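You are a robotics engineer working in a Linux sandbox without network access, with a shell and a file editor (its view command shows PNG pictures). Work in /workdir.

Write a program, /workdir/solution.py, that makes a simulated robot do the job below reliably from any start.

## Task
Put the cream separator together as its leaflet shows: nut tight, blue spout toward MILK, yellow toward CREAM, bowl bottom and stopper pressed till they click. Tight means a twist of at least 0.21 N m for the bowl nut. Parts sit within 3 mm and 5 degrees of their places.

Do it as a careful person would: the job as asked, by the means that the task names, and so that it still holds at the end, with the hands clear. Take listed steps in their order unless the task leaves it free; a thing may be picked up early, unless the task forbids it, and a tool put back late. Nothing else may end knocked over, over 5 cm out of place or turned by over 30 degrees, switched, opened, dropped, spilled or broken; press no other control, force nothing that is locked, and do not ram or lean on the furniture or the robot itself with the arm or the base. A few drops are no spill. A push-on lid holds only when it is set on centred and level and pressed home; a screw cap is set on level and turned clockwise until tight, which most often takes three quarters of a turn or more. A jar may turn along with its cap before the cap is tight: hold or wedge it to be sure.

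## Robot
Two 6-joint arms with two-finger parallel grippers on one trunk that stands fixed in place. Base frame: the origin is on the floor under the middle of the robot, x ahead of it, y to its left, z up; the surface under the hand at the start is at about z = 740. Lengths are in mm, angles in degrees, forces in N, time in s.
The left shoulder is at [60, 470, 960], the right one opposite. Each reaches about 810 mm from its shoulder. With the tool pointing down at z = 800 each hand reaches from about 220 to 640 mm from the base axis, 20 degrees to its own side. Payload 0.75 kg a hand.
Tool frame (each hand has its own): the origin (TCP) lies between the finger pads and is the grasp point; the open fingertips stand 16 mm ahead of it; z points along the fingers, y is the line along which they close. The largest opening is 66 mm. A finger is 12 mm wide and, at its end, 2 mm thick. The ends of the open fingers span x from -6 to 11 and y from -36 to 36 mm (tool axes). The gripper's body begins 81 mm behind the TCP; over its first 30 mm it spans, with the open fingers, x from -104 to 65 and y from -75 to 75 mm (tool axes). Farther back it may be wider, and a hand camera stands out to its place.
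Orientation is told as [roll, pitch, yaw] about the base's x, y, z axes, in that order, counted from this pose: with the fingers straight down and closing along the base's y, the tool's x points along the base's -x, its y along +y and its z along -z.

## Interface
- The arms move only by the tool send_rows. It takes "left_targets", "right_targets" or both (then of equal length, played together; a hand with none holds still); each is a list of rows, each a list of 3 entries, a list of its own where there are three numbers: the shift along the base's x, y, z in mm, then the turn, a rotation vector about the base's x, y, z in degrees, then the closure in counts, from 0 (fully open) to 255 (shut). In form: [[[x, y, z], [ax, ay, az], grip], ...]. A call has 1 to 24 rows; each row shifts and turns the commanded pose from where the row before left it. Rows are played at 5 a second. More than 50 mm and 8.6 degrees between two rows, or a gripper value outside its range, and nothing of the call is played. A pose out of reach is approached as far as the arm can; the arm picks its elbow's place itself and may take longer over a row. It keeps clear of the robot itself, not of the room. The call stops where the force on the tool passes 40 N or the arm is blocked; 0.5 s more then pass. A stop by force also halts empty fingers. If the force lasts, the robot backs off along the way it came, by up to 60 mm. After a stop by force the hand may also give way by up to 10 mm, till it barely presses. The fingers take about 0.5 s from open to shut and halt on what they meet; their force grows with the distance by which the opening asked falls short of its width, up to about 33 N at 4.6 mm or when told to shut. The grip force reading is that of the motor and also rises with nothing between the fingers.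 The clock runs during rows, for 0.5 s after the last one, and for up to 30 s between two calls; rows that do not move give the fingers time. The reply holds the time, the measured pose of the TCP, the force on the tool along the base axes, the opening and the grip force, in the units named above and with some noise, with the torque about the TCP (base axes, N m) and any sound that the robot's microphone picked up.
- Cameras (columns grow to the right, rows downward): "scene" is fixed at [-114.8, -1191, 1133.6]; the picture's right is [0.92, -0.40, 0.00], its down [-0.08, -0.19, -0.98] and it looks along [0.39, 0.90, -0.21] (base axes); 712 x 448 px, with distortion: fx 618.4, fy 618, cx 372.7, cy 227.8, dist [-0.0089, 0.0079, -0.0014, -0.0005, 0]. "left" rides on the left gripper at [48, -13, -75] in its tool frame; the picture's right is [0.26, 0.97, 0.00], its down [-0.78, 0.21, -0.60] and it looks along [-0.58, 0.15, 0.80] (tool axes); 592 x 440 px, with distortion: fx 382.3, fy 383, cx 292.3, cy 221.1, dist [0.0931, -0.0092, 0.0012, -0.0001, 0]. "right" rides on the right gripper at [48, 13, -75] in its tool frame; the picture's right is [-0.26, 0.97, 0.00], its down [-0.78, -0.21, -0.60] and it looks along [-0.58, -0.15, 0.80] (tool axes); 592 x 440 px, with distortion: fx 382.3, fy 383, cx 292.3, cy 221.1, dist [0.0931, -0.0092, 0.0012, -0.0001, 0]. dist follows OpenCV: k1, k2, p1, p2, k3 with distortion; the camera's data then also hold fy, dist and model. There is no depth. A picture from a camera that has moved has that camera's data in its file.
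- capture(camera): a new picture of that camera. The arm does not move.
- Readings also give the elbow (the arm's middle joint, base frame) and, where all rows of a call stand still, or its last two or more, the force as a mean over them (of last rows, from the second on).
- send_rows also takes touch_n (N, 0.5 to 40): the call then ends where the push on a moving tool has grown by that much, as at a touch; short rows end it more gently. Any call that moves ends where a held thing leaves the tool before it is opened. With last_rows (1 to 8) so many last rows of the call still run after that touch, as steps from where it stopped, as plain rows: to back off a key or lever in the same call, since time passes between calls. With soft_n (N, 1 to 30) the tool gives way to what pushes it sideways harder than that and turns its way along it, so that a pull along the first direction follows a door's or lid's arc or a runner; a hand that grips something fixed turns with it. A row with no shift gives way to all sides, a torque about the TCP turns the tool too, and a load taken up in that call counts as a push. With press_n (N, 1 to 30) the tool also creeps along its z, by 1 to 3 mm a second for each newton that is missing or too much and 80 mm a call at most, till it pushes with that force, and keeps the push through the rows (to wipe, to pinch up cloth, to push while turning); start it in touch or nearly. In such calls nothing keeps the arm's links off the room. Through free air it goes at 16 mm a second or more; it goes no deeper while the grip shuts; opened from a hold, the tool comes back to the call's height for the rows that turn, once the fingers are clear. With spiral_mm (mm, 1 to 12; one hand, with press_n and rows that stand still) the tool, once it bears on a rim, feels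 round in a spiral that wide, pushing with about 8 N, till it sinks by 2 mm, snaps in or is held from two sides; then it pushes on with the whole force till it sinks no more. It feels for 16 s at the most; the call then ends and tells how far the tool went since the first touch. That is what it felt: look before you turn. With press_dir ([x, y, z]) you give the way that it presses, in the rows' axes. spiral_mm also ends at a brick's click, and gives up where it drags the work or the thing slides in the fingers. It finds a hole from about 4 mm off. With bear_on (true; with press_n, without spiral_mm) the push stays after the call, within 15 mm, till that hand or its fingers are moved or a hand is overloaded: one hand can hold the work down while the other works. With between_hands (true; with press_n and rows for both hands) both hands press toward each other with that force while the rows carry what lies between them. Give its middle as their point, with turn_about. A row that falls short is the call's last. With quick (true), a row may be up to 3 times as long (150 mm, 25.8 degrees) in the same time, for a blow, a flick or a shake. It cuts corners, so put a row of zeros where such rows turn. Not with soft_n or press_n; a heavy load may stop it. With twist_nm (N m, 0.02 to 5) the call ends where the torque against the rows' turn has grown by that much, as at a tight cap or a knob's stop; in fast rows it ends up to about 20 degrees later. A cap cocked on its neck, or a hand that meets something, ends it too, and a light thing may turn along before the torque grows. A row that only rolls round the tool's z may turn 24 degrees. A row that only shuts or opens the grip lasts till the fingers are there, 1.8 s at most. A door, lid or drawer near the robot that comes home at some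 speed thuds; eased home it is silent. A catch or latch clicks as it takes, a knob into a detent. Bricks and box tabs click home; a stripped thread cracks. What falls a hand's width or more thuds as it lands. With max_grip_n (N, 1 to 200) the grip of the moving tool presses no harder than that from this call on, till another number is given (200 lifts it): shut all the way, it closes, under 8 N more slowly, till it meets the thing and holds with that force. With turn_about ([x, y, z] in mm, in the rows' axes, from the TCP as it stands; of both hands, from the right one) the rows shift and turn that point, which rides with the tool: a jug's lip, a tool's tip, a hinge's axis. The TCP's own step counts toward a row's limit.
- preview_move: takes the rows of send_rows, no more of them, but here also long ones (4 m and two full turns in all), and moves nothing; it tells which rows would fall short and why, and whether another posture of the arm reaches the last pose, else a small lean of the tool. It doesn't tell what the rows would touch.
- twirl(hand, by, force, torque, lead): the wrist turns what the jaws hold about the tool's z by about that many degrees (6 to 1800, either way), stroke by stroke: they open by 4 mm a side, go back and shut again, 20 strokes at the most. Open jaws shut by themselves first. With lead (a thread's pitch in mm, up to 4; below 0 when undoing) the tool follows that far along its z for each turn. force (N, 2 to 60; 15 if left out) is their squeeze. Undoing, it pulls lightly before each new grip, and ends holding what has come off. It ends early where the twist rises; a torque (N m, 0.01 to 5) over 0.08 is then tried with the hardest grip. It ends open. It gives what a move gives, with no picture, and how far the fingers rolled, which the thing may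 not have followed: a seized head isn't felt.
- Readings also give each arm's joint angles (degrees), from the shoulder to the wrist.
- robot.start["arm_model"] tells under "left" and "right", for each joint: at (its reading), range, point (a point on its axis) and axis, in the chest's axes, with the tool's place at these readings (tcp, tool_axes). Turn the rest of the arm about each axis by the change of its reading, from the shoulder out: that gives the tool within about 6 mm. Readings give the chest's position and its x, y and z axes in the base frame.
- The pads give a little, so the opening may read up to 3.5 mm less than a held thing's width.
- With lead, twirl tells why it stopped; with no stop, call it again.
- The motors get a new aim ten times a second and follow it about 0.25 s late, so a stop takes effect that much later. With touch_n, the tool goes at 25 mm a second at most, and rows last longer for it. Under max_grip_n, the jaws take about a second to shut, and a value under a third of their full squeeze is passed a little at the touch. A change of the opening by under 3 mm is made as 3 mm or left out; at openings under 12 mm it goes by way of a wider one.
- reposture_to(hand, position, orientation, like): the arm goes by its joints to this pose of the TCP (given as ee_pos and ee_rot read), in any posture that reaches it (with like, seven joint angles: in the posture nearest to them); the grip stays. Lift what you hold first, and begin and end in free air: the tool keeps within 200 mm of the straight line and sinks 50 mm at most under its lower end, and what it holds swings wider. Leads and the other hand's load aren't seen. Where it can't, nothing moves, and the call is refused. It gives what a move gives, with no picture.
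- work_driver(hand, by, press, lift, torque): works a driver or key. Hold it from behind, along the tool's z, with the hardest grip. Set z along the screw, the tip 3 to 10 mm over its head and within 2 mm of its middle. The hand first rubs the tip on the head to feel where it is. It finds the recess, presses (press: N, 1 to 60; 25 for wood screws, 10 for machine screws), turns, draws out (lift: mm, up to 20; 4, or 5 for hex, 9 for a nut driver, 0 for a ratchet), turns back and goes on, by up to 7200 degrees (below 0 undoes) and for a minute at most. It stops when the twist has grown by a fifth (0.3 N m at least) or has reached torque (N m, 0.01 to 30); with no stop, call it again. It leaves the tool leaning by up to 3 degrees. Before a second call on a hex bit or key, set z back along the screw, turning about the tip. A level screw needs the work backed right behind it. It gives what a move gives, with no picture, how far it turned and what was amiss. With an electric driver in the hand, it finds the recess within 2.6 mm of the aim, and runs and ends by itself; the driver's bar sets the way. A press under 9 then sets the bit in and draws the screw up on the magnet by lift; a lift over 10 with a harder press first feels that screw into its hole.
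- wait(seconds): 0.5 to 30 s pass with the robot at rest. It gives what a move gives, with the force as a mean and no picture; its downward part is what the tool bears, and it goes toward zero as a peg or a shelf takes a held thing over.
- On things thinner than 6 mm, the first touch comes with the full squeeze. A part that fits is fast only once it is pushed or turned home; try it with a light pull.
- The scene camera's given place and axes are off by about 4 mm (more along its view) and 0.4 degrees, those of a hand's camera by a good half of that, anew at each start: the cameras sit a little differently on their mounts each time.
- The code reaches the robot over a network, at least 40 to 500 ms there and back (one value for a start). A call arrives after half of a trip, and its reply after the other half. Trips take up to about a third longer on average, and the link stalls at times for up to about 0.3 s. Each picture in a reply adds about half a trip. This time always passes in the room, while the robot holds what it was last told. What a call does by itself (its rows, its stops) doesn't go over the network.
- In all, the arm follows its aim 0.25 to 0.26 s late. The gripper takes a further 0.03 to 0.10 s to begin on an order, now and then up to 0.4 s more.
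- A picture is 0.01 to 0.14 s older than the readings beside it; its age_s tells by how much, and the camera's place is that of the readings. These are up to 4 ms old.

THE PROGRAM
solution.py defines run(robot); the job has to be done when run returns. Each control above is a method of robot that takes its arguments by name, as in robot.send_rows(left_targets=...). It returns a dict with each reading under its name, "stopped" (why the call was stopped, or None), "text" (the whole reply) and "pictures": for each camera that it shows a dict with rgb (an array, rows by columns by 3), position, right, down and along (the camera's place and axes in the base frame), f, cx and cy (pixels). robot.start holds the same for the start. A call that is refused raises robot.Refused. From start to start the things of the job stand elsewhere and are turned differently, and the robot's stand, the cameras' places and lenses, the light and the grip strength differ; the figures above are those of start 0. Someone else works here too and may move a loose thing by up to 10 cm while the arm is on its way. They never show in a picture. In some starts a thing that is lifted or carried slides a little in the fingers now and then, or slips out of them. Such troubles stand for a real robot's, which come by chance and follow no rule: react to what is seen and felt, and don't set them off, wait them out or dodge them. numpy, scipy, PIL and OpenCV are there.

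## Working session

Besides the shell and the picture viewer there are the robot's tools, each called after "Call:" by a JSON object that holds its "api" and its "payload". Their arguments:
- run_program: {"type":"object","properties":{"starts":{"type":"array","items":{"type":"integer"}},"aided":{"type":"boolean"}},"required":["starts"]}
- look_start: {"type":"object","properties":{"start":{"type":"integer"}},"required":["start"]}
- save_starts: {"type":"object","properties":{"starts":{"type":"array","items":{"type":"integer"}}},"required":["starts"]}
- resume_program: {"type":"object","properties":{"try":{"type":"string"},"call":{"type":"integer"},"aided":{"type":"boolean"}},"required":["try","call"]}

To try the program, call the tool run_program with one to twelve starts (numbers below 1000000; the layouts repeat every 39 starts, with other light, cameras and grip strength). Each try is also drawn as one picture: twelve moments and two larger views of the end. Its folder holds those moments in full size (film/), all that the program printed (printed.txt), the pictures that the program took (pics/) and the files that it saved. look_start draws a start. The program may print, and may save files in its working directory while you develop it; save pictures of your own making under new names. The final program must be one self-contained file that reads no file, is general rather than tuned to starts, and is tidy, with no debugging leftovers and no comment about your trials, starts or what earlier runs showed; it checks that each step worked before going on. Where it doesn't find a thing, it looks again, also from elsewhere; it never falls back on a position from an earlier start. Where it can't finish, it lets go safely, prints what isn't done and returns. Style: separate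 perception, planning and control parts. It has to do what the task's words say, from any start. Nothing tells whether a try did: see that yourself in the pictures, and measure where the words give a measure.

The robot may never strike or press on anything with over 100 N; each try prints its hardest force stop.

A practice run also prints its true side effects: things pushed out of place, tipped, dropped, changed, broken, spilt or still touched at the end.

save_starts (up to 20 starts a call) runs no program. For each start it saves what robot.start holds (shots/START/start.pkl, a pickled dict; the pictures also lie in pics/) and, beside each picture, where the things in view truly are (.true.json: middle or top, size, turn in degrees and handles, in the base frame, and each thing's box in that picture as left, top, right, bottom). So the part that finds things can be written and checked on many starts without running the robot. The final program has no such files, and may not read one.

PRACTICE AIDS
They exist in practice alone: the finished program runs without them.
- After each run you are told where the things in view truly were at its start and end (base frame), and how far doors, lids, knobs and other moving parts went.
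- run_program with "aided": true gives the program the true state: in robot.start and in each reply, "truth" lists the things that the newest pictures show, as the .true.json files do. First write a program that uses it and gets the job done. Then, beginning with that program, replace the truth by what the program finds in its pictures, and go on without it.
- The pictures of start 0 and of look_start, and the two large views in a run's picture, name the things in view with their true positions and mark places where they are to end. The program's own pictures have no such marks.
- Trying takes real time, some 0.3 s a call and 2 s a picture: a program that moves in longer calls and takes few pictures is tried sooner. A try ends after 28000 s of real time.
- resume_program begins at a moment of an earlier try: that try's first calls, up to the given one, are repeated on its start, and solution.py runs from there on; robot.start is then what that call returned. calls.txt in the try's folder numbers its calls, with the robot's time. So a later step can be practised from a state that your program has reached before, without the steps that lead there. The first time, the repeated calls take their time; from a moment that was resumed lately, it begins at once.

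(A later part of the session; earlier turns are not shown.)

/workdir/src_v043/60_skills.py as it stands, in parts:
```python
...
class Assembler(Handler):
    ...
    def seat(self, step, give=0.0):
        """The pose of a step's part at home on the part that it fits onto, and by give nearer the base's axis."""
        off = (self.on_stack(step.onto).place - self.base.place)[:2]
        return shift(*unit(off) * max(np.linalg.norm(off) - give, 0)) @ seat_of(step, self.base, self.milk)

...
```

```bash
cd /workdir; cat > dev/t79.py <<'E'
import glob,re,sys
for d in sorted(glob.glob(f'/workdir/runs/{sys.argv[1]}*')):
    k=None; seat={}; snaps=[]; nips=[]; other=[]; miss=None
    for l in open(d+'/notes.txt'):
        if (m:=re.match(r'\[\d+\] ==== (.*)',l)): k=m[1].strip()
        if (m:=re.match(r'\[(\d+)\] seated off=\[(.*)\]',l)): seat[k]=[float(x) for x in m[2].split()]
        if 'heard=' in l: (snaps if 'snap' in l or 'click' in l else other).append(k[:7]+':'+l.split('heard=')[1].strip())
        if (m:=re.match(r'\[\d+\] nip twists=\[(.*)\]',l)): nips.append(sorted(float(x) for x in m[1].split())[-2])
    print(d[-3:],snaps,other,'nips',nips,'z',[round(v[2],1) for v in list(seat.values())[:8]])
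E
python dev/t79.py 043; ls runs/043_start222 | grep -v "^n0"
```

```text
222 ['bowl bo:snap', 'stopper:snap'] [] nips [0.33] z [-0.3, 0.1, -0.0, -0.1, 0.1, -0.1, 0.2, -0.1]
223 ['bowl bo:snap', 'stopper:snap'] [] nips [0.32] z [0.2, -0.0, -0.2, 0.1, 0.2, 0.1, 0.0, -0.1]
224 ['bowl bo:snap', 'stopper:snap'] [] nips [0.32] z [0.2, 0.2, 0.0, 0.2, 0.3, -0.4, 0.3, -0.1]
225 ['bowl bo:snap', 'stopper:snap'] [] nips [0.34] z [0.2, 0.0, -0.3, 0.2, 0.4, 0.1, 0.3, -0.2]
226 ['bowl bo:snap', 'stopper:snap'] [] nips [0.32] z [0.0, 0.2, 0.0, 0.3, 0.2, 0.2, 0.1, -0.1]
227 ['bowl bo:snap', 'stopper:snap'] [] nips [0.33] z [0.1, 0.3, -0.1, 0.1, -0.0, 0.0, 0.2, -0.1]
228 ['bowl bo:snap', 'stopper:snap'] [] nips [0.32] z [-0.3, 0.4, 0.0, 0.1, 0.1, -0.1, 0.0, -0.1]
229 ['bowl bo:snap', 'stopper:snap'] [] nips [0.32] z [0.1, 0.1, -0.1, 0.2, 0.1, 0.1, 0.3, -0.2]
230 ['bowl bo:snap', 'stopper:snap'] [] nips [0.32] z [0.2, 0.3, 0.1, 0.2, 0.1, 0.2, 0.2, -0.1]
231 ['bowl bo:snap', 'stopper:snap'] [] nips [0.32] z [0.1, 0.1, -0.1, 0.1, 0.3, 0.0, -0.1, -0.2]
232 ['bowl bo:snap', 'stopper:snap'] [] nips [18.83] z [0.3, 0.3, 0.1, 0.2, 0.1, 0.1, 0.3, -0.1]
233 ['bowl bo:snap', 'stopper:snap'] [] nips [0.37] z [0.1, 0.1, 0.2, 0.1, 0.2, -0.1, 0.1, -0.3]
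calls.pkl
calls.txt
ck_step0.pkl
ck_step1.pkl
ck_step10.pkl
ck_step11.pkl
ck_step12.pkl
ck_step13.pkl
ck_step2.pkl
ck_step3.pkl
ck_step4.pkl
ck_step5.pkl
ck_step6.pkl
ck_step7.pkl
ck_step8.pkl
ck_step9.pkl
film
film.png
notes.txt
pics
printed.txt
solution.py
```

View /workdir/runs/043_start233/film.png

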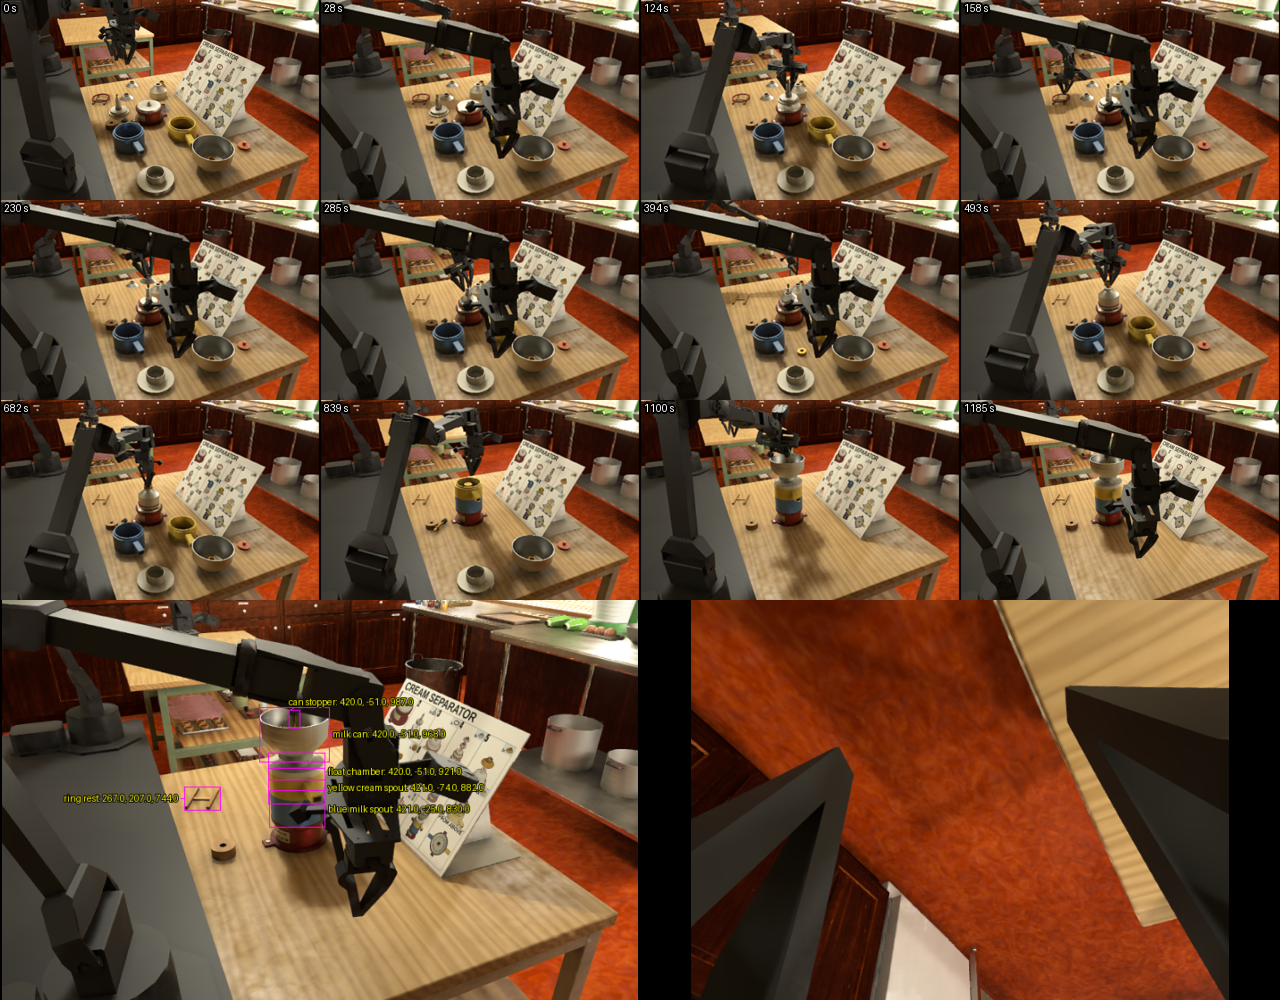

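```bash
cd /workdir; grep -i nip runs/043_start232/notes.txt; cat runs/043_start232/printed.txt | head -40; cat dev/build.sh; wc -l src/*
```

```text
[485] nip twists=[ 0.    0.26  0.27 18.83 16.43 20.08] idle=0.05
The separator is put together.
#!/bin/bash
# build.sh [dev run file]
cd /workdir
if [ -z "$1" ]; then cat src/*.py | grep -v '^ *note(' > solution.py; else cat src/*.py dev/harness.py $1 > solution.py; fi
python -m py_compile solution.py
   253 src/10_geometry.py
   158 src/15_shapes.py
   301 src/20_pictures.py
   512 src/25_scene.py
   498 src/30_planning.py
    66 src/35_job.py
   220 src/50_control.py
   775 src/60_skills.py
  2783 total
```

```bash
cd /workdir; cat src/10_geometry.py src/15_shapes.py
```

```text
import itertools
from contextlib import suppress
from dataclasses import dataclass
from functools import cache, cached_property

import cv2
import numpy as np
from scipy import fft, ndimage, special
from scipy.sparse.csgraph import dijkstra
from scipy.spatial.transform import Rotation

DEG = np.pi / 180
UP = np.array([0.0, 0.0, 1.0])
TABLE = 740.0
HANDS = ("right", "left")


class Trouble(Exception):
    """A step did not work out; the text says what was seen or felt."""


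# ======================================================================================
# Geometry: poses are 4 x 4 matrices in mm, angles are radians
# ======================================================================================

def unit(v):
    return v / np.maximum(np.linalg.norm(v, axis=-1, keepdims=True), 1e-12)


def turn(axis, angle):
    """Rotation about coordinate axis 0, 1 or 2; the angle may be an array."""
    angle = np.asarray(angle, float)
    i, j = (axis + 1) % 3, (axis + 2) % 3
    m = np.zeros(angle.shape + (4, 4))
    m[..., axis, axis] = m[..., 3, 3] = 1
    m[..., i, i] = m[..., j, j] = np.cos(angle)
    m[..., j, i] = np.sin(angle)
    m[..., i, j] = -m[..., j, i]
    return m


def pose(position=(0, 0, 0), rotation=None):
    m = np.eye(4)
    m[:3, 3] = position
    if rotation is not None:
        m[:3, :3] = rotation[:3, :3]
    return m


def shift(x=0.0, y=0.0, z=0.0):
    return pose((x, y, z))


def from_rotvec(v):
    return Rotation.from_rotvec(v).as_matrix()


def to_rotvec(m):
    return Rotation.from_matrix(m[..., :3, :3]).as_rotvec()


def small_pose(twist):
    return pose(twist[:3], from_rotvec(twist[3:]))


def inverse(m):
    return np.linalg.inv(m)


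def apply(m, points):
    return points @ np.swapaxes(m[..., :3, :3], -1, -2) + (m[:3, 3] if m.ndim == 2 else m[..., None, :3, 3])


def nudged(m, twist):
    """The pose shifted, and turned about its own origin, along the outer axes; the twist may be a stack."""
    twist = np.asarray(twist, float)
    moved = np.tile(m, twist.shape[:-1] + (1, 1))
    moved[..., :3, :3] = from_rotvec(twist[..., 3:]) @ m[:3, :3]
    moved[..., :3, 3] += twist[..., :3]
    return moved


def twist_grid(x=0, y=0, z=0, about_x=0, about_y=0, about_z=0):
    """All twists that combine the given values."""
    return np.stack(np.meshgrid(x, y, z, about_x, about_y, about_z), axis=-1).reshape(-1, 6).astype(float)


def spread(across, up, tilt, spin=0.001):
    """The size of a twist's six parts, from mm and degrees."""
    return np.array([across, across, up, tilt * DEG, tilt * DEG, spin * DEG])


def steps(reach, step):
    return np.arange(-round(reach / step), round(reach / step) + 1) * step


def difference(a, b):
    """The twist that nudges b onto a."""
    return np.r_[a[:3, 3] - b[:3, 3], to_rotvec(a[:3, :3] @ b[:3, :3].T)]


def aimed(m, axis):
    """The pose turned the shortest way so that its z lies along the axis."""
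    normal = np.cross(m[:3, 2], axis)
    angle = np.arctan2(np.linalg.norm(normal), m[:3, 2] @ axis)
    return nudged(m, np.r_[0, 0, 0, unit(normal) * angle])


def about(m, angle):
    """The move that turns things about a pose's z; the angle may be an array."""
    return m @ turn(2, angle) @ inverse(m)


def lean(m):
    return np.arccos(np.clip(m[2, 2], -1, 1))


def heading(v):
    return np.arctan2(v[1], v[0])


def wrap(angle):
    return (angle + np.pi) % (2 * np.pi) - np.pi


def orthonormal(m):
    u, _, v = np.linalg.svd(m)
    return u @ v


def circle_points(radius, z, count=24):
    angles = np.linspace(0, 2 * np.pi, count, endpoint=False)
    return np.c_[radius * np.cos(angles), radius * np.sin(angles), np.full(count, z)]


def pointing_down(yaw=0.0, tilt=0.0):
    """A hand that faces along yaw, with its fingers tilted from straight down towards that side."""
    return turn(2, yaw) @ turn(1, np.pi - tilt)


# ======================================================================================
# Arm model
# ======================================================================================

FINGERTIPS = shift(4.0, 0.0, 16.0)


class ArmModel:
    """Kinematics of one arm: as its motors read it, and corrected by what its camera has seen.

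    The hand frame has the tool's axes and its origin midway between the fingertips' ends. The errors are:
    shift (3) and tilt (2) of the arm's foot, joint zeros (6), sag of three joints, and the hand's seat (6).
    """

    SPREAD = np.r_[8, 8, 6, np.array([0.6, 0.6, 0.7, 1, 1, 2.5, 2.5, 2.5, 0.3, 0.3, 0.3]) * DEG,
                   0.7, 0.7, 0.7, np.full(3, 0.3 * DEG)]
    SAGGING = [1, 2, 4]

    def __init__(self, description, chest):
        points = np.array(description["point"]) + chest
        upper = points[3] - points[1]
        self.shoulder = points[1]
        self.upper = np.linalg.norm(upper)
        self.fore = np.linalg.norm(points[5] - points[3])
        self.tool = np.linalg.norm(description["tcp"] + chest - points[5])
        ahead = unit((points[5] - points[1]) * [1, 1, 0])
        self.crank = np.arctan2(upper @ ahead, upper[2]) - description["at"][1] * DEG
        self.limits = np.delete(np.array(description["range"]), 2, axis=0) * DEG
        self.errors = np.zeros(len(self.SPREAD))

    def frames(self, q):
        """The frames of the six joints and of the tool, as read."""
        waist = pose(self.shoulder) @ turn(2, q[..., 0])
        shoulder = waist @ turn(1, q[..., 1])
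        upper = shift(self.upper * np.sin(self.crank), 0, self.upper * np.cos(self.crank))
        elbow = shoulder @ upper @ turn(1, q[..., 2])
        forearm = elbow @ shift(z=self.fore) @ turn(2, q[..., 3])
        wrist = forearm @ turn(1, q[..., 4])
        flange = wrist @ turn(2, q[..., 5])
        return waist, shoulder, elbow, forearm, wrist, flange, flange @ shift(z=self.tool)

    def read_pose(self, q):
        return self.frames(q)[-1]

    def read_joints(self, tool):
        """Joint angles for tool poses, with the elbow up and the wrist bent down; NaN out of reach."""
        wrist = tool[..., :3, 3] - self.tool * tool[..., :3, 2] - self.shoulder
        out, span = np.hypot(wrist[..., 0], wrist[..., 1]), np.linalg.norm(wrist, axis=-1)
        slope = np.arctan2(out, wrist[..., 2])
        with np.errstate(invalid="ignore"):
            upper = slope - np.arccos((span ** 2 + self.upper ** 2 - self.fore ** 2) / (2 * span * self.upper))
            fore = slope + np.arccos((span ** 2 + self.fore ** 2 - self.upper ** 2) / (2 * span * self.fore))
        waist = np.arctan2(wrist[..., 1], wrist[..., 0])
        m = turn(1, -fore) @ turn(2, -waist) @ tool
        return np.stack([waist, upper - self.crank, fore - upper + self.crank,
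                         np.arctan2(m[..., 1, 2], m[..., 0, 2]), np.arccos(np.clip(m[..., 2, 2], -1, 1)),
                         np.arctan2(m[..., 2, 1], -m[..., 2, 0])], axis=-1)

    def loads(self, q):
        """Gravity's torque on shoulder, elbow and wrist, each as a share of about its largest."""
        upper, fore = np.sin(q[..., 1] + self.crank), q[..., 1] + q[..., 2]
        hand = np.sin(fore) * np.cos(q[..., 4]) + np.cos(fore) * np.sin(q[..., 4]) * np.cos(q[..., 3])
        return np.stack([upper + 0.65 * np.sin(fore) + 0.15 * hand, np.sin(fore) + 0.25 * hand, hand], axis=-1)

    def _slack(self, q):
        slack = np.zeros(q.shape) + self.errors[5:11]
        slack[..., self.SAGGING] += self.errors[11:14] * self.loads(q)
        return slack

    def _ends(self):
        foot = pose(self.shoulder) @ small_pose(np.r_[self.errors[:5], 0]) @ pose(-self.shoulder)
        return foot, FINGERTIPS @ small_pose(self.errors[14:])

    def hand_pose(self, q):
        """Where the hand truly is at these readings."""
        foot, seat = self._ends()
        return foot @ self.read_pose(q + self._slack(q)) @ seat

    def joints(self, hand):
        """The readings at which the hand is truly at these poses."""
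        foot, seat = self._ends()
        q = self.read_joints(inverse(foot) @ hand @ inverse(seat))
        return q - self._slack(q)

    def joint_twists(self, q):
        """Per joint: the motion of the point at the base frame's origin, and the turn, per radian."""
        frames = self.frames(q)
        axes = np.stack([f[..., :3, k] for f, k in zip(frames, (2, 1, 1, 2, 1, 2))], axis=-2)
        points = np.stack([f[..., :3, 3] for f in frames[:6]], axis=-2)
        return np.concatenate([np.cross(points, axes), axes], axis=-1)

    def jacobian(self, q, point):
        twists = self.joint_twists(q)
        return np.c_[twists[:, :3] + np.cross(twists[:, 3:], point), twists[:, 3:]].T

    def error_twists(self, q):
        """The same for each of the model's errors, for a stack of postures."""
        joints, hand = self.joint_twists(q + self._slack(q)), self.hand_pose(q)
        twists = np.zeros((len(q), len(self.errors), 6))
        twists[:, :3, :3] = np.eye(3)
        twists[:, 3:5] = np.c_[np.cross(self.shoulder, np.eye(3)[:2]), np.eye(3)[:2]]
        twists[:, 5:11] = joints
        twists[:, 11:14] = joints[:, self.SAGGING] * self.loads(q)[..., None]
        axes = np.swapaxes(hand[:, :3, :3], 1, 2)
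        twists[:, 14:17, :3] = axes
        twists[:, 17:] = np.concatenate([np.cross(hand[:, None, :3, 3], axes), axes], axis=-1)
        return twists

    def room(self, q):
        """The least angle left to a joint's end, to the stretched elbow or to the straight wrist."""
        low, high = self.limits.T.copy()
        low[2], low[4] = self.crank + 8 * DEG, 8 * DEG
        return np.nan_to_num(np.minimum(q - low, high - q).min(axis=-1), nan=-1.0)


# ======================================================================================
# The parts' shapes
# ======================================================================================

class Box:
    """A box with rounded edges, between two corners in a frame. It stands out from something along its x."""

    def __init__(self, frame, low, high, rounding=0.0):
        self.pose = frame @ pose(np.add(low, high) / 2)
        self.core, self.rounding = np.subtract(high, low) / 2 - rounding, rounding
        self.points = apply(self.pose, twist_grid(steps(1, 0.5), (-1, 1), (-1, 1))[:, :3] * (self.core + rounding))

    def distance(self, points):
        beyond = np.abs(apply(inverse(self.pose), points)) - self.core
        return np.linalg.norm(np.maximum(beyond, 0), axis=-1) + np.minimum(beyond.max(axis=-1), 0) - self.rounding

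    def silhouette(self, eye):
        """The lines that bound the box as the eye sees it, without those at its root."""
        eye = apply(inverse(self.pose), eye)
        for axis, side in itertools.product(np.eye(3), (1, -1)):
            normal = side * np.cross(axis, eye)
            normal = side * unit(np.cross(axis, eye - np.sign(normal) * self.core))
            middle = np.sign(normal) * self.core + self.rounding * normal
            if normal[0] >= 0:
                yield apply(self.pose, np.array([middle - axis * self.core, middle + axis * self.core]))


class Shape:
    """A body of revolution about z, with boxes that stand out from it, or just a set of straight edges.

    The outline runs (radius, height) up the inside and down the outside. Soft corners show no edge in a picture.
    """

    CELL, MARGIN = 0.25, 40.0

    def __init__(self, outline=(), soft=(), boxes=(), edges=()):
        self.outline = np.array(list(outline) + list(outline[:1]), float).reshape(-1, 2)
        self.rims = [corner for corner in outline if corner[0] > 0 and corner not in soft]
        self.boxes, self.edges = list(boxes), np.array(edges, float)
        corners = list(outline) + [(np.hypot(x, y), z) for box in boxes for x, y, z in box.points]
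        self.radius, self.height = np.max(corners + [(0, 0)], axis=0)
        self.girth = self.outline[:, 0].max(initial=0)

    def hides(self, points, eye):
        """Whether the round body lies between each point and the eye."""
        ray = unit(eye - points)
        start, run = self.outline[:-1], np.diff(self.outline, axis=0)
        flat = run[:, 1] == 0
        aa, ab, bb = ((u[:, :2] * v[:, :2]).sum(1, keepdims=True)
                      for u, v in ((ray, ray), (ray, points), (points, points)))
        slope = run[:, 0] / np.where(flat, 1, run[:, 1])
        radius, growth = start[:, 0] + slope * (points[:, 2:] - start[:, 1]), slope * ray[:, 2:]
        a, b, c = aa - growth ** 2, ab - radius * growth, bb - radius ** 2
        with np.errstate(all="ignore"):
            t = (start[:, 1] - points[:, 2:]) / ray[:, 2:]
            share = (np.sqrt(aa * t * t + 2 * ab * t + bb) - start[:, 0]) / run[:, 0]
            hit = flat & (t > 0.6) & (share > 0) & (share < 1)
            root = np.sqrt(b * b - a * c)
            for t in ((root - b) / a, (-root - b) / a):
                share = (points[:, 2:] + t * ray[:, 2:] - start[:, 1]) / run[:, 1]
                hit |= ~flat & (t > 0.6) & (share > 0) & (share < 1) & (root > 0.5 * np.abs(a))
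        return hit.any(axis=1)

    def contour(self, eye, step, rims=True, boxes=True):
        """Points and directions, about a step apart, of the edges that show from the eye."""
        points, directions = [np.zeros((0, 3))], [np.zeros((0, 3))]
        lines = list(self.edges) + [line for box in self.boxes if boxes for line in box.silhouette(eye)]
        if rims:
            for r, z in self.rims:
                angles = np.linspace(0, 2 * np.pi, max(12, int(2 * np.pi * r / step)), endpoint=False)
                points.append(np.c_[r * np.cos(angles), r * np.sin(angles), np.full(len(angles), z)])
                directions.append(np.c_[-np.sin(angles), np.cos(angles), 0 * angles])
            for (r0, z0), (r1, z1) in zip(self.outline, self.outline[1:]):
                if z0 - z1 > 2:
                    grazing = (r0 + (r1 - r0) * (eye[2] - z0) / (z1 - z0)) / max(np.hypot(*eye[:2]), 1e-6)
                    if abs(grazing) < 1:
                        lines += [apply(turn(2, heading(eye) + side * np.arccos(grazing)),
                                        np.array([[r0, 0, z0], [r1, 0, z1]])) for side in (-1, 1)]
        for a, b in lines:
            count = int(np.linalg.norm(b - a) / step) + 1
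            points.append(a + (np.arange(count)[:, None] + 0.5) / count * (b - a))
            directions.append(np.tile(unit(b - a), (count, 1)))
        points, directions = np.vstack(points), np.vstack(directions)
        seen = ~self.hides(points, eye)
        return points[seen], directions[seen]

    def distance(self, points):
        """How far points are from the body; below zero inside it."""
        nearest = np.full(points.shape[:-1], np.inf)
        if len(self.outline):
            place = np.stack([np.hypot(points[..., 0], points[..., 1]), points[..., 2] + self.MARGIN])
            cells = np.clip(np.rint(place / self.CELL).astype(int).T, 0, np.array(self._field.shape) - 1).T
            nearest = self._field[cells[0], cells[1]] + np.abs(place - cells * self.CELL).max(axis=0)
        return np.min([nearest] + [box.distance(points) for box in self.boxes], axis=0)

    @cached_property
    def points(self):
        """Points along the round body's rims."""
        return np.vstack([circle_points(r, z, int(8 + r / 3)) for r, z in self.outline[:-1]])

    @cached_property
    def skin(self):
        """Points over the round body's faces."""
        return np.vstack([circle_points(r, z, int(8 + r / 3)) for r, z in (self.outline[:-1] + self.outline[1:]) / 2])

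    @cached_property
    def _field(self):
        solid = np.zeros((int((self.radius + self.MARGIN) / self.CELL),
                          int((self.height + 2 * self.MARGIN) / self.CELL)), np.uint8)
        cv2.fillPoly(solid, [np.rint((self.outline[:, ::-1] + [self.MARGIN, 0]) / self.CELL).astype(np.int32)], 1)
        return self.CELL * (ndimage.distance_transform_edt(1 - solid) - ndimage.distance_transform_edt(solid))


def spout_shape(height):
    return Shape([(51.5, height - 11), (45.8, height - 11), (45.8, height), (49.1, height), (50.1, height - 7),
                  (54.9, height - 7), (54.9, 0), (51.5, 0)],
                 boxes=[Box(shift(102, 0, height - 29.8) @ turn(1, 8 * DEG), (-49, -11, -9), (0, 11, 9), 2.7)])


SHAPES = {
    "base": Shape([(0, 83), (3, 83), (5.7, 78.8), (5.7, 68.9), (11.9, 68.9), (11.9, 66), (48, 66), (50.1, 61.7),
                   (50.1, 57.9), (55.9, 57.9), (55.9, 51.9), (49.9, 51.9), (49.9, 8), (59.9, 8), (59.9, 0), (0, 0)],
                  soft=[(50.1, 61.7)], boxes=[Box(turn(2, a), (59, -12, 0), (78, 12, 6), 0.8) for a in (0, np.pi)]),
    "bottom": Shape([(0, 92), (4.9, 92), (5.8, 89), (5.8, 76.2), (8, 76.2), (9.9, 72), (9.9, 35), (13.5, 35),
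                     (13.5, 19), (35.8, 19), (37.7, 16), (37.7, 8), (43, 8), (43, 0), (0, 0)]),
    "ring": Shape([(38.3, 0), (38.3, 4.8), (43.4, 4.8), (43.4, 0)]),
    "disc": Shape([(10.4, 14), (10.4, 22), (13.5, 22), (13.5, 14), (17, 14), (32.9, 0), (30.8, 0)]),
    "hood": Shape([(10.6, 57), (10.6, 65), (18, 65), (18, 54.3), (41.9, 33.9), (41.9, 0), (38.6, 0), (38.6, 31)]),
    "nut": Shape([(6.1, 0), (6.1, 14), (15.8, 14), (15.8, 0)]),
    "blue": spout_shape(65),
    "yellow": spout_shape(53),
    "chamber": Shape([(4.7, 0), (4.7, 12.9), (25.4, 12.9), (25.4, 39), (27.1, 39), (28.5, 12.9), (55, 12.9), (55, 0)]),
    "float": Shape([(0, 24), (5.9, 24), (5.9, 9.7), (22, 9.7), (22, 0), (0, 0)]),
    "can": Shape([(6.4, 0), (6.4, 26.5), (8.9, 29.8), (11, 29.8), (11, 15.8), (39.9, 15.8), (62.4, 41), (62.4, 78),
                  (64.9, 78), (64.9, 42.9), (42.6, 15.4), (34.1, 11), (34.1, 0)],
                 soft=[(62.4, 41), (64.9, 42.9), (42.6, 15.4)]),
    "stopper": Shape([(0, 88), (7.8, 88), (9.2, 86.5), (9.2, 68), (4, 68), (4, 19), (10.7, 19), (10.7, 15.7),
                      (6, 15.7), (6, 3), (4.5, 0), (0, 0)], soft=[(9.2, 86.5), (6, 3)]),
    "holder": Shape([(6.6, 0), (6.6, 22), (24, 22), (24, 0)]),
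    "leaflet": Shape(boxes=[Box(turn(1, 26.6 * DEG), (-7, -215, 0), (150, 215, 300))]),
    "rest": Shape([(0, 8), (60, 8), (60, 0), (0, 0)]),
}


def finger_shape(opening):
    """The fingers' edges that stand out against the background, in the hand frame."""
    edges = np.array([[(5.4, 2.9, -1.5), (11.8, 15.9, -32.7)], [(2.9, 0, 0), (-4.1, -0.1, -0.3)],
                      [(-5.7, 0.2, -3), (-24.5, 5.4, -55)]]) + [0, opening / 2, 0]
    return Shape(edges=[edge * [1, side, 1] for side in (-1, 1) for edge in edges])


def finger_corners(opening):
    """For each finger, the corners of its tip and of its root, in the hand frame."""
    tip = [(-4.6, 0, 0), (4.6, 0, 0), (4.6, 2, 0), (-4.6, 2, 0)]
    root = [(-26.7, 6, -61), (18.6, 5, -66), (18.6, 29.8, -66), (-26.7, 25, -61)]
    return np.array([(np.array([tip, root]) + [0, opening / 2, 0]) * [1, side, 1] for side in (-1, 1)])
```

```bash
cd /workdir; cat src/20_pictures.py
```

```text
# ======================================================================================
# Perception: one picture
# ======================================================================================

def camera_pose(data):
    return pose(data["position"], orthonormal(np.array([data["right"], data["down"], data["along"]]).T))


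def sample(image, pixels):
    """The image's values at places between its pixels."""
    flat = np.nan_to_num(pixels.reshape(-1, 2)).astype(np.float32)
    sheet = np.resize(flat, (len(flat) // 1024 + 1, 1024, 2))
    values = cv2.remap(image, sheet, None, cv2.INTER_LINEAR, borderMode=cv2.BORDER_CONSTANT)
    return values.reshape(-1, *image.shape[2:])[:len(flat)].reshape(*pixels.shape[:-1], *image.shape[2:])


def grain(tone, usable, blur):
    """Per pixel: how clear an edge is there, up to 1, times the cosine and sine of twice its normal's angle."""
    dx, dy = cv2.Sobel(tone, -1, 1, 0) / 8, cv2.Sobel(tone, -1, 0, 1) / 8
    tensor = np.dstack([(dx * dx - dy * dy).sum(2), 2 * (dx * dy).sum(2)])
    tensor *= (usable / (np.linalg.norm(tensor, axis=2) + 25))[..., None]
    return cv2.GaussianBlur(tensor, (0, 0), blur)


def peaks(score, least, count):
    """The columns and rows of an image's highest peaks."""
    rows, columns = np.nonzero((score == cv2.dilate(score, np.ones((15, 15)))) & (score > least))
    return np.c_[columns, rows][np.argsort(-score[rows, columns])[:count]]


def grown_ellipse(points, normals, arc, pixel):
    """An ellipse through an arc of edge points and all others that go on from it.

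    Returns the map that takes it to the unit circle, and those points' indices; or None.
    """
    for tolerance in (0.6, 2.5, 2.5, 2.5, 2.5, 1.2, 1.2):
        middle, sizes, angle = cv2.fitEllipseAMS((points[arc, :2] / pixel).astype(np.float32))
        if not 10 < min(sizes) <= max(sizes) < min(600, 5 * min(sizes)):
            return None
        frame = (shift(*middle) @ turn(2, angle * DEG))[:2, [0, 1, 3]] * [sizes[0] / 2, sizes[1] / 2, 1]
        to_circle = inverse(np.vstack([frame * pixel, UP]))
        slope = points @ to_circle.T * [1, 1, -1] @ to_circle
        across = slope[:, 0] + 1j * slope[:, 1]
        off = np.abs((slope * points).sum(axis=1) / across) / (2 * pixel)
        near = np.flatnonzero((off < tolerance) & (np.abs((across / normals).imag) < 0.25 * np.abs(across)))
        if np.isin(arc, near).mean() < 0.5:
            return None
        arc = near
    return to_circle, arc


class Camera:
    """A hand camera: its lens, its place as the robot tells it, and its true place in the hand frame."""

    def __init__(self, model, data, tool):
        self.model = model
        self.focal, self.centre = np.array([data["f"], data["fy"]]), np.array([data["cx"], data["cy"]])
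        self.distortion = data["dist"]
        self.told = inverse(tool) @ camera_pose(data)
        self.mount = inverse(FINGERTIPS) @ self.told

    def pixels(self, points):
        """Where points of the camera's frame show in the picture."""
        k1, k2, p1, p2, _ = self.distortion
        depth = np.maximum(points[..., 2], 1.0)
        x, y = points[..., 0] / depth, points[..., 1] / depth
        r = np.minimum(x * x + y * y, 3)
        k = 1 + k1 * r + k2 * r * r
        return np.stack([x * k + 2 * p1 * x * y + p2 * (r + 2 * x * x),
                         y * k + 2 * p2 * x * y + p1 * (r + 2 * y * y)], axis=-1) * self.focal + self.centre

    def rays(self, pixels):
        """The points at depth 1 that show at these pixels."""
        lens = np.c_[np.eye(3, 2) * self.focal, [*self.centre, 1]]
        flat = cv2.undistortPoints(np.array(pixels, float), lens, np.array(self.distortion))[:, 0]
        return np.c_[flat, np.ones(len(flat))]

    def find_mount(self, pictures):
        """Sets the camera's place by the fingers, in the mean of pictures that were taken with one opening."""
        mean = Picture(self, np.mean([p.rgb for p in pictures], axis=0), pictures[0].q, None)
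        hand, fingers = self.model.hand_pose(mean.q), finger_shape(pictures[0].opening)
        found = mean.fit(fingers, hand, spread(3, 3, 0.3, 0.3), twist_grid(*[steps(13, 1)] * 3))
        if found is None or found.support < 0.5:
            raise Trouble("a hand camera doesn't show its fingers")
        self.mount = inverse(found.relative)


@dataclass
class Sighting:
    """A shape's pose as one picture shows it, with the weight of that along the base frame's axes."""
    camera: Camera
    q: np.ndarray
    relative: np.ndarray
    weight: np.ndarray
    support: float
    share: float
    colour: np.ndarray = None

    @property
    def in_hand(self):
        return self.camera.mount @ self.relative

    @property
    def pose(self):
        return self.camera.model.hand_pose(self.q) @ self.in_hand


class Picture:
    def __init__(self, camera, rgb, q, opening):
        self.camera, self.rgb, self.q, self.opening = camera, rgb.astype(np.float32), q, opening
        self.tone = cv2.GaussianBlur(16 * np.sqrt(self.rgb + 8), (0, 0), 0.7)

    @classmethod
    def read(cls, camera, data, opening):
        q = camera.model.read_joints(camera_pose(data) @ inverse(camera.told))
        return cls(camera, data["rgb"], q, opening)

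    @property
    def eye(self):
        return self.camera.model.hand_pose(self.q) @ self.camera.mount

    @cached_property
    def usable(self):
        """1 where neither the fingers nor the picture's border are."""
        mask = np.ones(self.rgb.shape[:2], np.uint8)
        if self.opening is not None:
            for tip, root in apply(inverse(self.camera.mount), finger_corners(self.opening)):
                corners = np.concatenate([tip + (root - tip) * s for s in np.linspace(0, 1, 12)])
                pixels = self.camera.pixels(corners[corners[:, 2] > 8])
                cv2.fillConvexPoly(mask, cv2.convexHull(np.rint(pixels).astype(np.int32)), 0)
        return cv2.erode(mask, np.ones((7, 7)), borderValue=0).astype(np.float32)

    @cached_property
    def grain(self):
        return grain(self.tone, self.usable, 1.2)

    @cached_property
    def dullness(self):
        """Near 1 where the picture is dark and colourless."""
        red, _, blue = cv2.split(cv2.GaussianBlur(self.rgb, (0, 0), 1.5))
        dark = np.clip((190 - red - 2 * np.abs(red - blue)) / 70, 0, 1)
        return dark * np.clip(6 * blue / (red + 1) - 1.6, 0, 1) * self.usable

    @cached_property
    def cones(self):
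        """The cones from the eye, as quadrics in the camera's frame, along which edges run for much of a turn."""
        dx, dy = (cv2.Sobel(self.tone, -1, *order).astype(np.int16) for order in ((1, 0), (0, 1)))
        edges = cv2.Canny(dx, dy, 14, 32, L2gradient=True) * (self.usable > 0)
        index = np.cumsum(edges > 0).reshape(edges.shape) - 1
        rays = self.camera.rays(np.argwhere(edges)[:, ::-1])
        normals = np.exp(0.5j * np.angle(self.grain[edges > 0] @ [1, 1j]))
        chains = [index[chain[:, 0, 1], chain[:, 0, 0]]
                  for chain in cv2.findContours(edges, cv2.RETR_LIST, cv2.CHAIN_APPROX_NONE)[0]]
        arcs = [chain[first:first + count] for count in (200, 140, 100, 70, 50) for chain in chains
                for first in range(0, len(chain) - count, count // 3)]
        free, cones = np.ones(len(rays), bool), []
        for arc in arcs:
            bent = abs(np.mean(normals[arc] ** 2)) < 0.8
            if bent and free[arc].mean() > 0.4 and (found := grown_ellipse(rays, normals, arc, 1 / self.camera.focal[0])):
                to_circle, arc = found
                free[arc] = False
                if len(np.unique(heading(to_circle @ rays[arc].T) // (5 * DEG))) > 21:
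                    cones.append(to_circle.T * [1, 1, -1] @ to_circle)
        return cones

    def pixels(self, points):
        return self.camera.pixels(apply(inverse(self.eye), points))

    def shows(self, points, others=()):
        """Which points are in the picture and not behind a finger or one of the other things."""
        eye = self.eye[:3, 3]
        seen = sample(self.usable, self.pixels(points)) > 0.5
        for other in others:
            if seen.any():
                local = inverse(other.pose)
                seen[seen] = ~other.shape.hides(apply(local, points[seen]), apply(local, eye))
        return seen

    def _trace(self, points, directions, relative):
        """Pixels and edge normals of a contour, for one or many poses in the camera's frame."""
        pixels = self.camera.pixels(apply(relative, points))
        along = unit(self.camera.pixels(apply(relative, points + 0.2 * directions)) - pixels)
        return pixels, along[..., ::-1] * [1, -1]

    def agreement(self, points, directions, poses):
        """For each pose, how well the picture's edges run along the contour."""
        if len(poses) > 500:
            return np.concatenate([self.agreement(points, directions, half) for half in np.array_split(poses, 2)])
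        pixels, normals = self._trace(points, directions, inverse(self.eye) @ poses)
        field = sample(self.grain, pixels)
        x, y = normals[..., 0], normals[..., 1]
        return (field[..., 0] * (x * x - y * y) + field[..., 1] * 2 * x * y).sum(axis=-1) / max(len(points), 1)

    def _edges(self, pixels, normals, window):
        """The offset along each normal, and the clearness, of the best edge within the window."""
        offsets = np.arange(-window - 1, window + 1.01, 0.5)
        line, along = pixels[:, None] + offsets[:, None] * normals[:, None], normals[:, None, ::-1] * [1, -1]
        left, middle, right = (sample(self.tone, line + k * along) for k in (-1, 0, 1))
        profile = (left + middle + right) / 3
        slope = np.linalg.norm(profile[:, 2:] - profile[:, :-2], axis=2)
        before, here, after = slope[:, :-2], slope[:, 1:-1], slope[:, 2:]
        sideways = np.linalg.norm(right - left, axis=2)[:, 2:-2] / 2
        clear = ((here >= after) & (here > before)) * here ** 2 / (here ** 2 + 4 * sideways ** 2 + 36)
        best = np.arange(len(pixels)), (clear * np.exp(-2 * (offsets[2:-2] / window) ** 2)).argmax(axis=1)
        peak = 0.25 * (before - after)[best] / np.minimum((before - 2 * here + after)[best], -1e-6)
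        return offsets[2:-2][best[1]] + np.clip(peak, -0.5, 0.5), clear[best]

    def contour(self, shape, at, spacing, others=None, **which):
        """The shape's contour with points some pixels apart, and the share of it that the picture shows."""
        eye = apply(inverse(at), self.eye[:3, 3])
        step = spacing * np.linalg.norm(eye - [0, 0, shape.height / 2]) / self.camera.focal[0]
        points, directions = shape.contour(eye, step, **which)
        seen = self.shows(apply(at, points), others or ())
        share = seen.sum() / max(len(seen), 1)
        return (points, directions, share) if others is None else (points[seen], directions[seen], share)

    def fit(self, shape, guess, spread, tries=None, others=(), **which):
        """Lays a shape's contour on the picture's edges, from the best of the tried twists of the guess.

        The spread says how far the truth may be from that. Returns None where too little is in view.
        """
        if tries is not None:
            points, directions, _ = self.contour(shape, guess, 9, **which)
            poses = nudged(guess, tries)
            guess = poses[self.agreement(points, directions, poses).argmax()]
        at, eye = guess, self.eye
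        prior = np.diag(1 / np.square(spread))
        for windows in ((4, 4, 3), (3, 2.5, 2.5)):
            points, directions, share = self.contour(shape, at, 3, others, **which)
            if len(points) < 12:
                return None
            for window in windows:
                relative = inverse(eye) @ at
                pixels, normals = self._trace(points, directions, relative)
                offsets, clear = self._edges(pixels, normals, window)
                seen = apply(relative, points)
                scaled = normals * self.camera.focal / seen[:, 2:]
                push = np.c_[scaled, -(scaled * seen[:, :2]).sum(1) / seen[:, 2]] @ eye[:3, :3].T
                rows = np.c_[push, np.cross(points @ at[:3, :3].T, push)]
                trust = clear / (1 + (offsets / (0.22 * window)) ** 2)
                weight = rows.T @ (trust[:, None] * rows)
                pull = rows.T @ (trust * offsets) - prior @ difference(at, guess)
                at = nudged(at, np.linalg.solve(weight + prior, pull))
        support = float(np.mean(clear / (1 + (offsets / 0.9) ** 4)))
        return Sighting(self.camera, self.q, inverse(eye) @ at, weight, support, share)

    def turn_scores(self, shape, at, angles, others=()):
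        """For each turn of the pose about its axis, how clearly the picture shows the shape's boxes there."""
        scores = []
        for sector in np.array_split(angles, int(np.ptp(angles) / (15 * DEG)) + 1):
            points, directions, _ = self.contour(shape, at @ turn(2, sector.mean()), 3, others, rims=False)
            scores.append(self.agreement(points, directions, at @ turn(2, sector)) * min(len(points) / 30, 1))
        return np.concatenate(scores)

    def turned_to_fit(self, shape, at, reach=50 * DEG):
        """The pose, turned about its axis by up to reach to where the shape's boxes show; None if they don't."""
        angles = steps(reach, 0.25 * DEG)
        scores = self.turn_scores(shape, at, angles)
        return at @ turn(2, angles[scores.argmax()]) if scores.max() > np.median(scores) + 0.22 else None

    def colour(self, points, others=()):
        """The median colour at those of the points that the picture shows, or None."""
        points = points[self.shows(points, others)]
        return np.median(sample(self.rgb, self.pixels(points)), axis=0) if len(points) > 2 else None


class Plan:
    """A picture redrawn as its camera would see it if it looked straight down: level circles are round in it."""

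    SIZE = 448

    def __init__(self, picture):
        eye = picture.eye
        self.eye, self.height = eye[:3, 3], eye[2, 3] - TABLE
        self.cell = self.height / 260
        middle = self.eye[:2] + eye[:2, 2] * self.height / max(-eye[2, 2], 0.5)
        self.corner = middle - self.cell * self.SIZE / 2
        self.cells = np.dstack(np.meshgrid(*[np.arange(self.SIZE)] * 2)).astype(np.float32)
        self.pixels = picture.pixels(np.dstack([self.corner + self.cell * self.cells, np.full([self.SIZE] * 2, TABLE)]))
        field = grain(sample(picture.tone, self.pixels), sample(picture.usable, self.pixels), 0.8)
        across, down = np.meshgrid(*[2 * np.pi * fft.fftfreq(self.SIZE)] * 2)
        self.wave = np.hypot(across, down).astype(np.float32)
        self.spectrum = (fft.fft2(field[..., 0] + 1j * field[..., 1])
                         * np.exp(-2j * np.arctan2(down, across))).astype(np.complex64)

    def at_height(self, image, z):
        """An image of the plan, sampled where the points at height z above the table's cells show."""
        eye, scale = (self.eye[:2] - self.corner) / self.cell, self.height / (self.height - z)
        return sample(image, eye + (self.cells - eye) * scale)

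    def circle(self, radius, z):
        """For each cell: how well the edges run along a circle at that height above it."""
        phase = np.arange(0, 4.5, 0.002) * radius * self.height / (self.height - z) / self.cell
        kernel = special.jv(2, phase).astype(np.float32)[np.rint(self.wave / 0.002).astype(int)]
        return self.at_height(np.ascontiguousarray(-fft.ifft2(self.spectrum * kernel).real), z)

    def peaks(self, score, least, count):
        """The places of a score's highest peaks."""
        return self.corner + self.cell * peaks(score, least, count)
```

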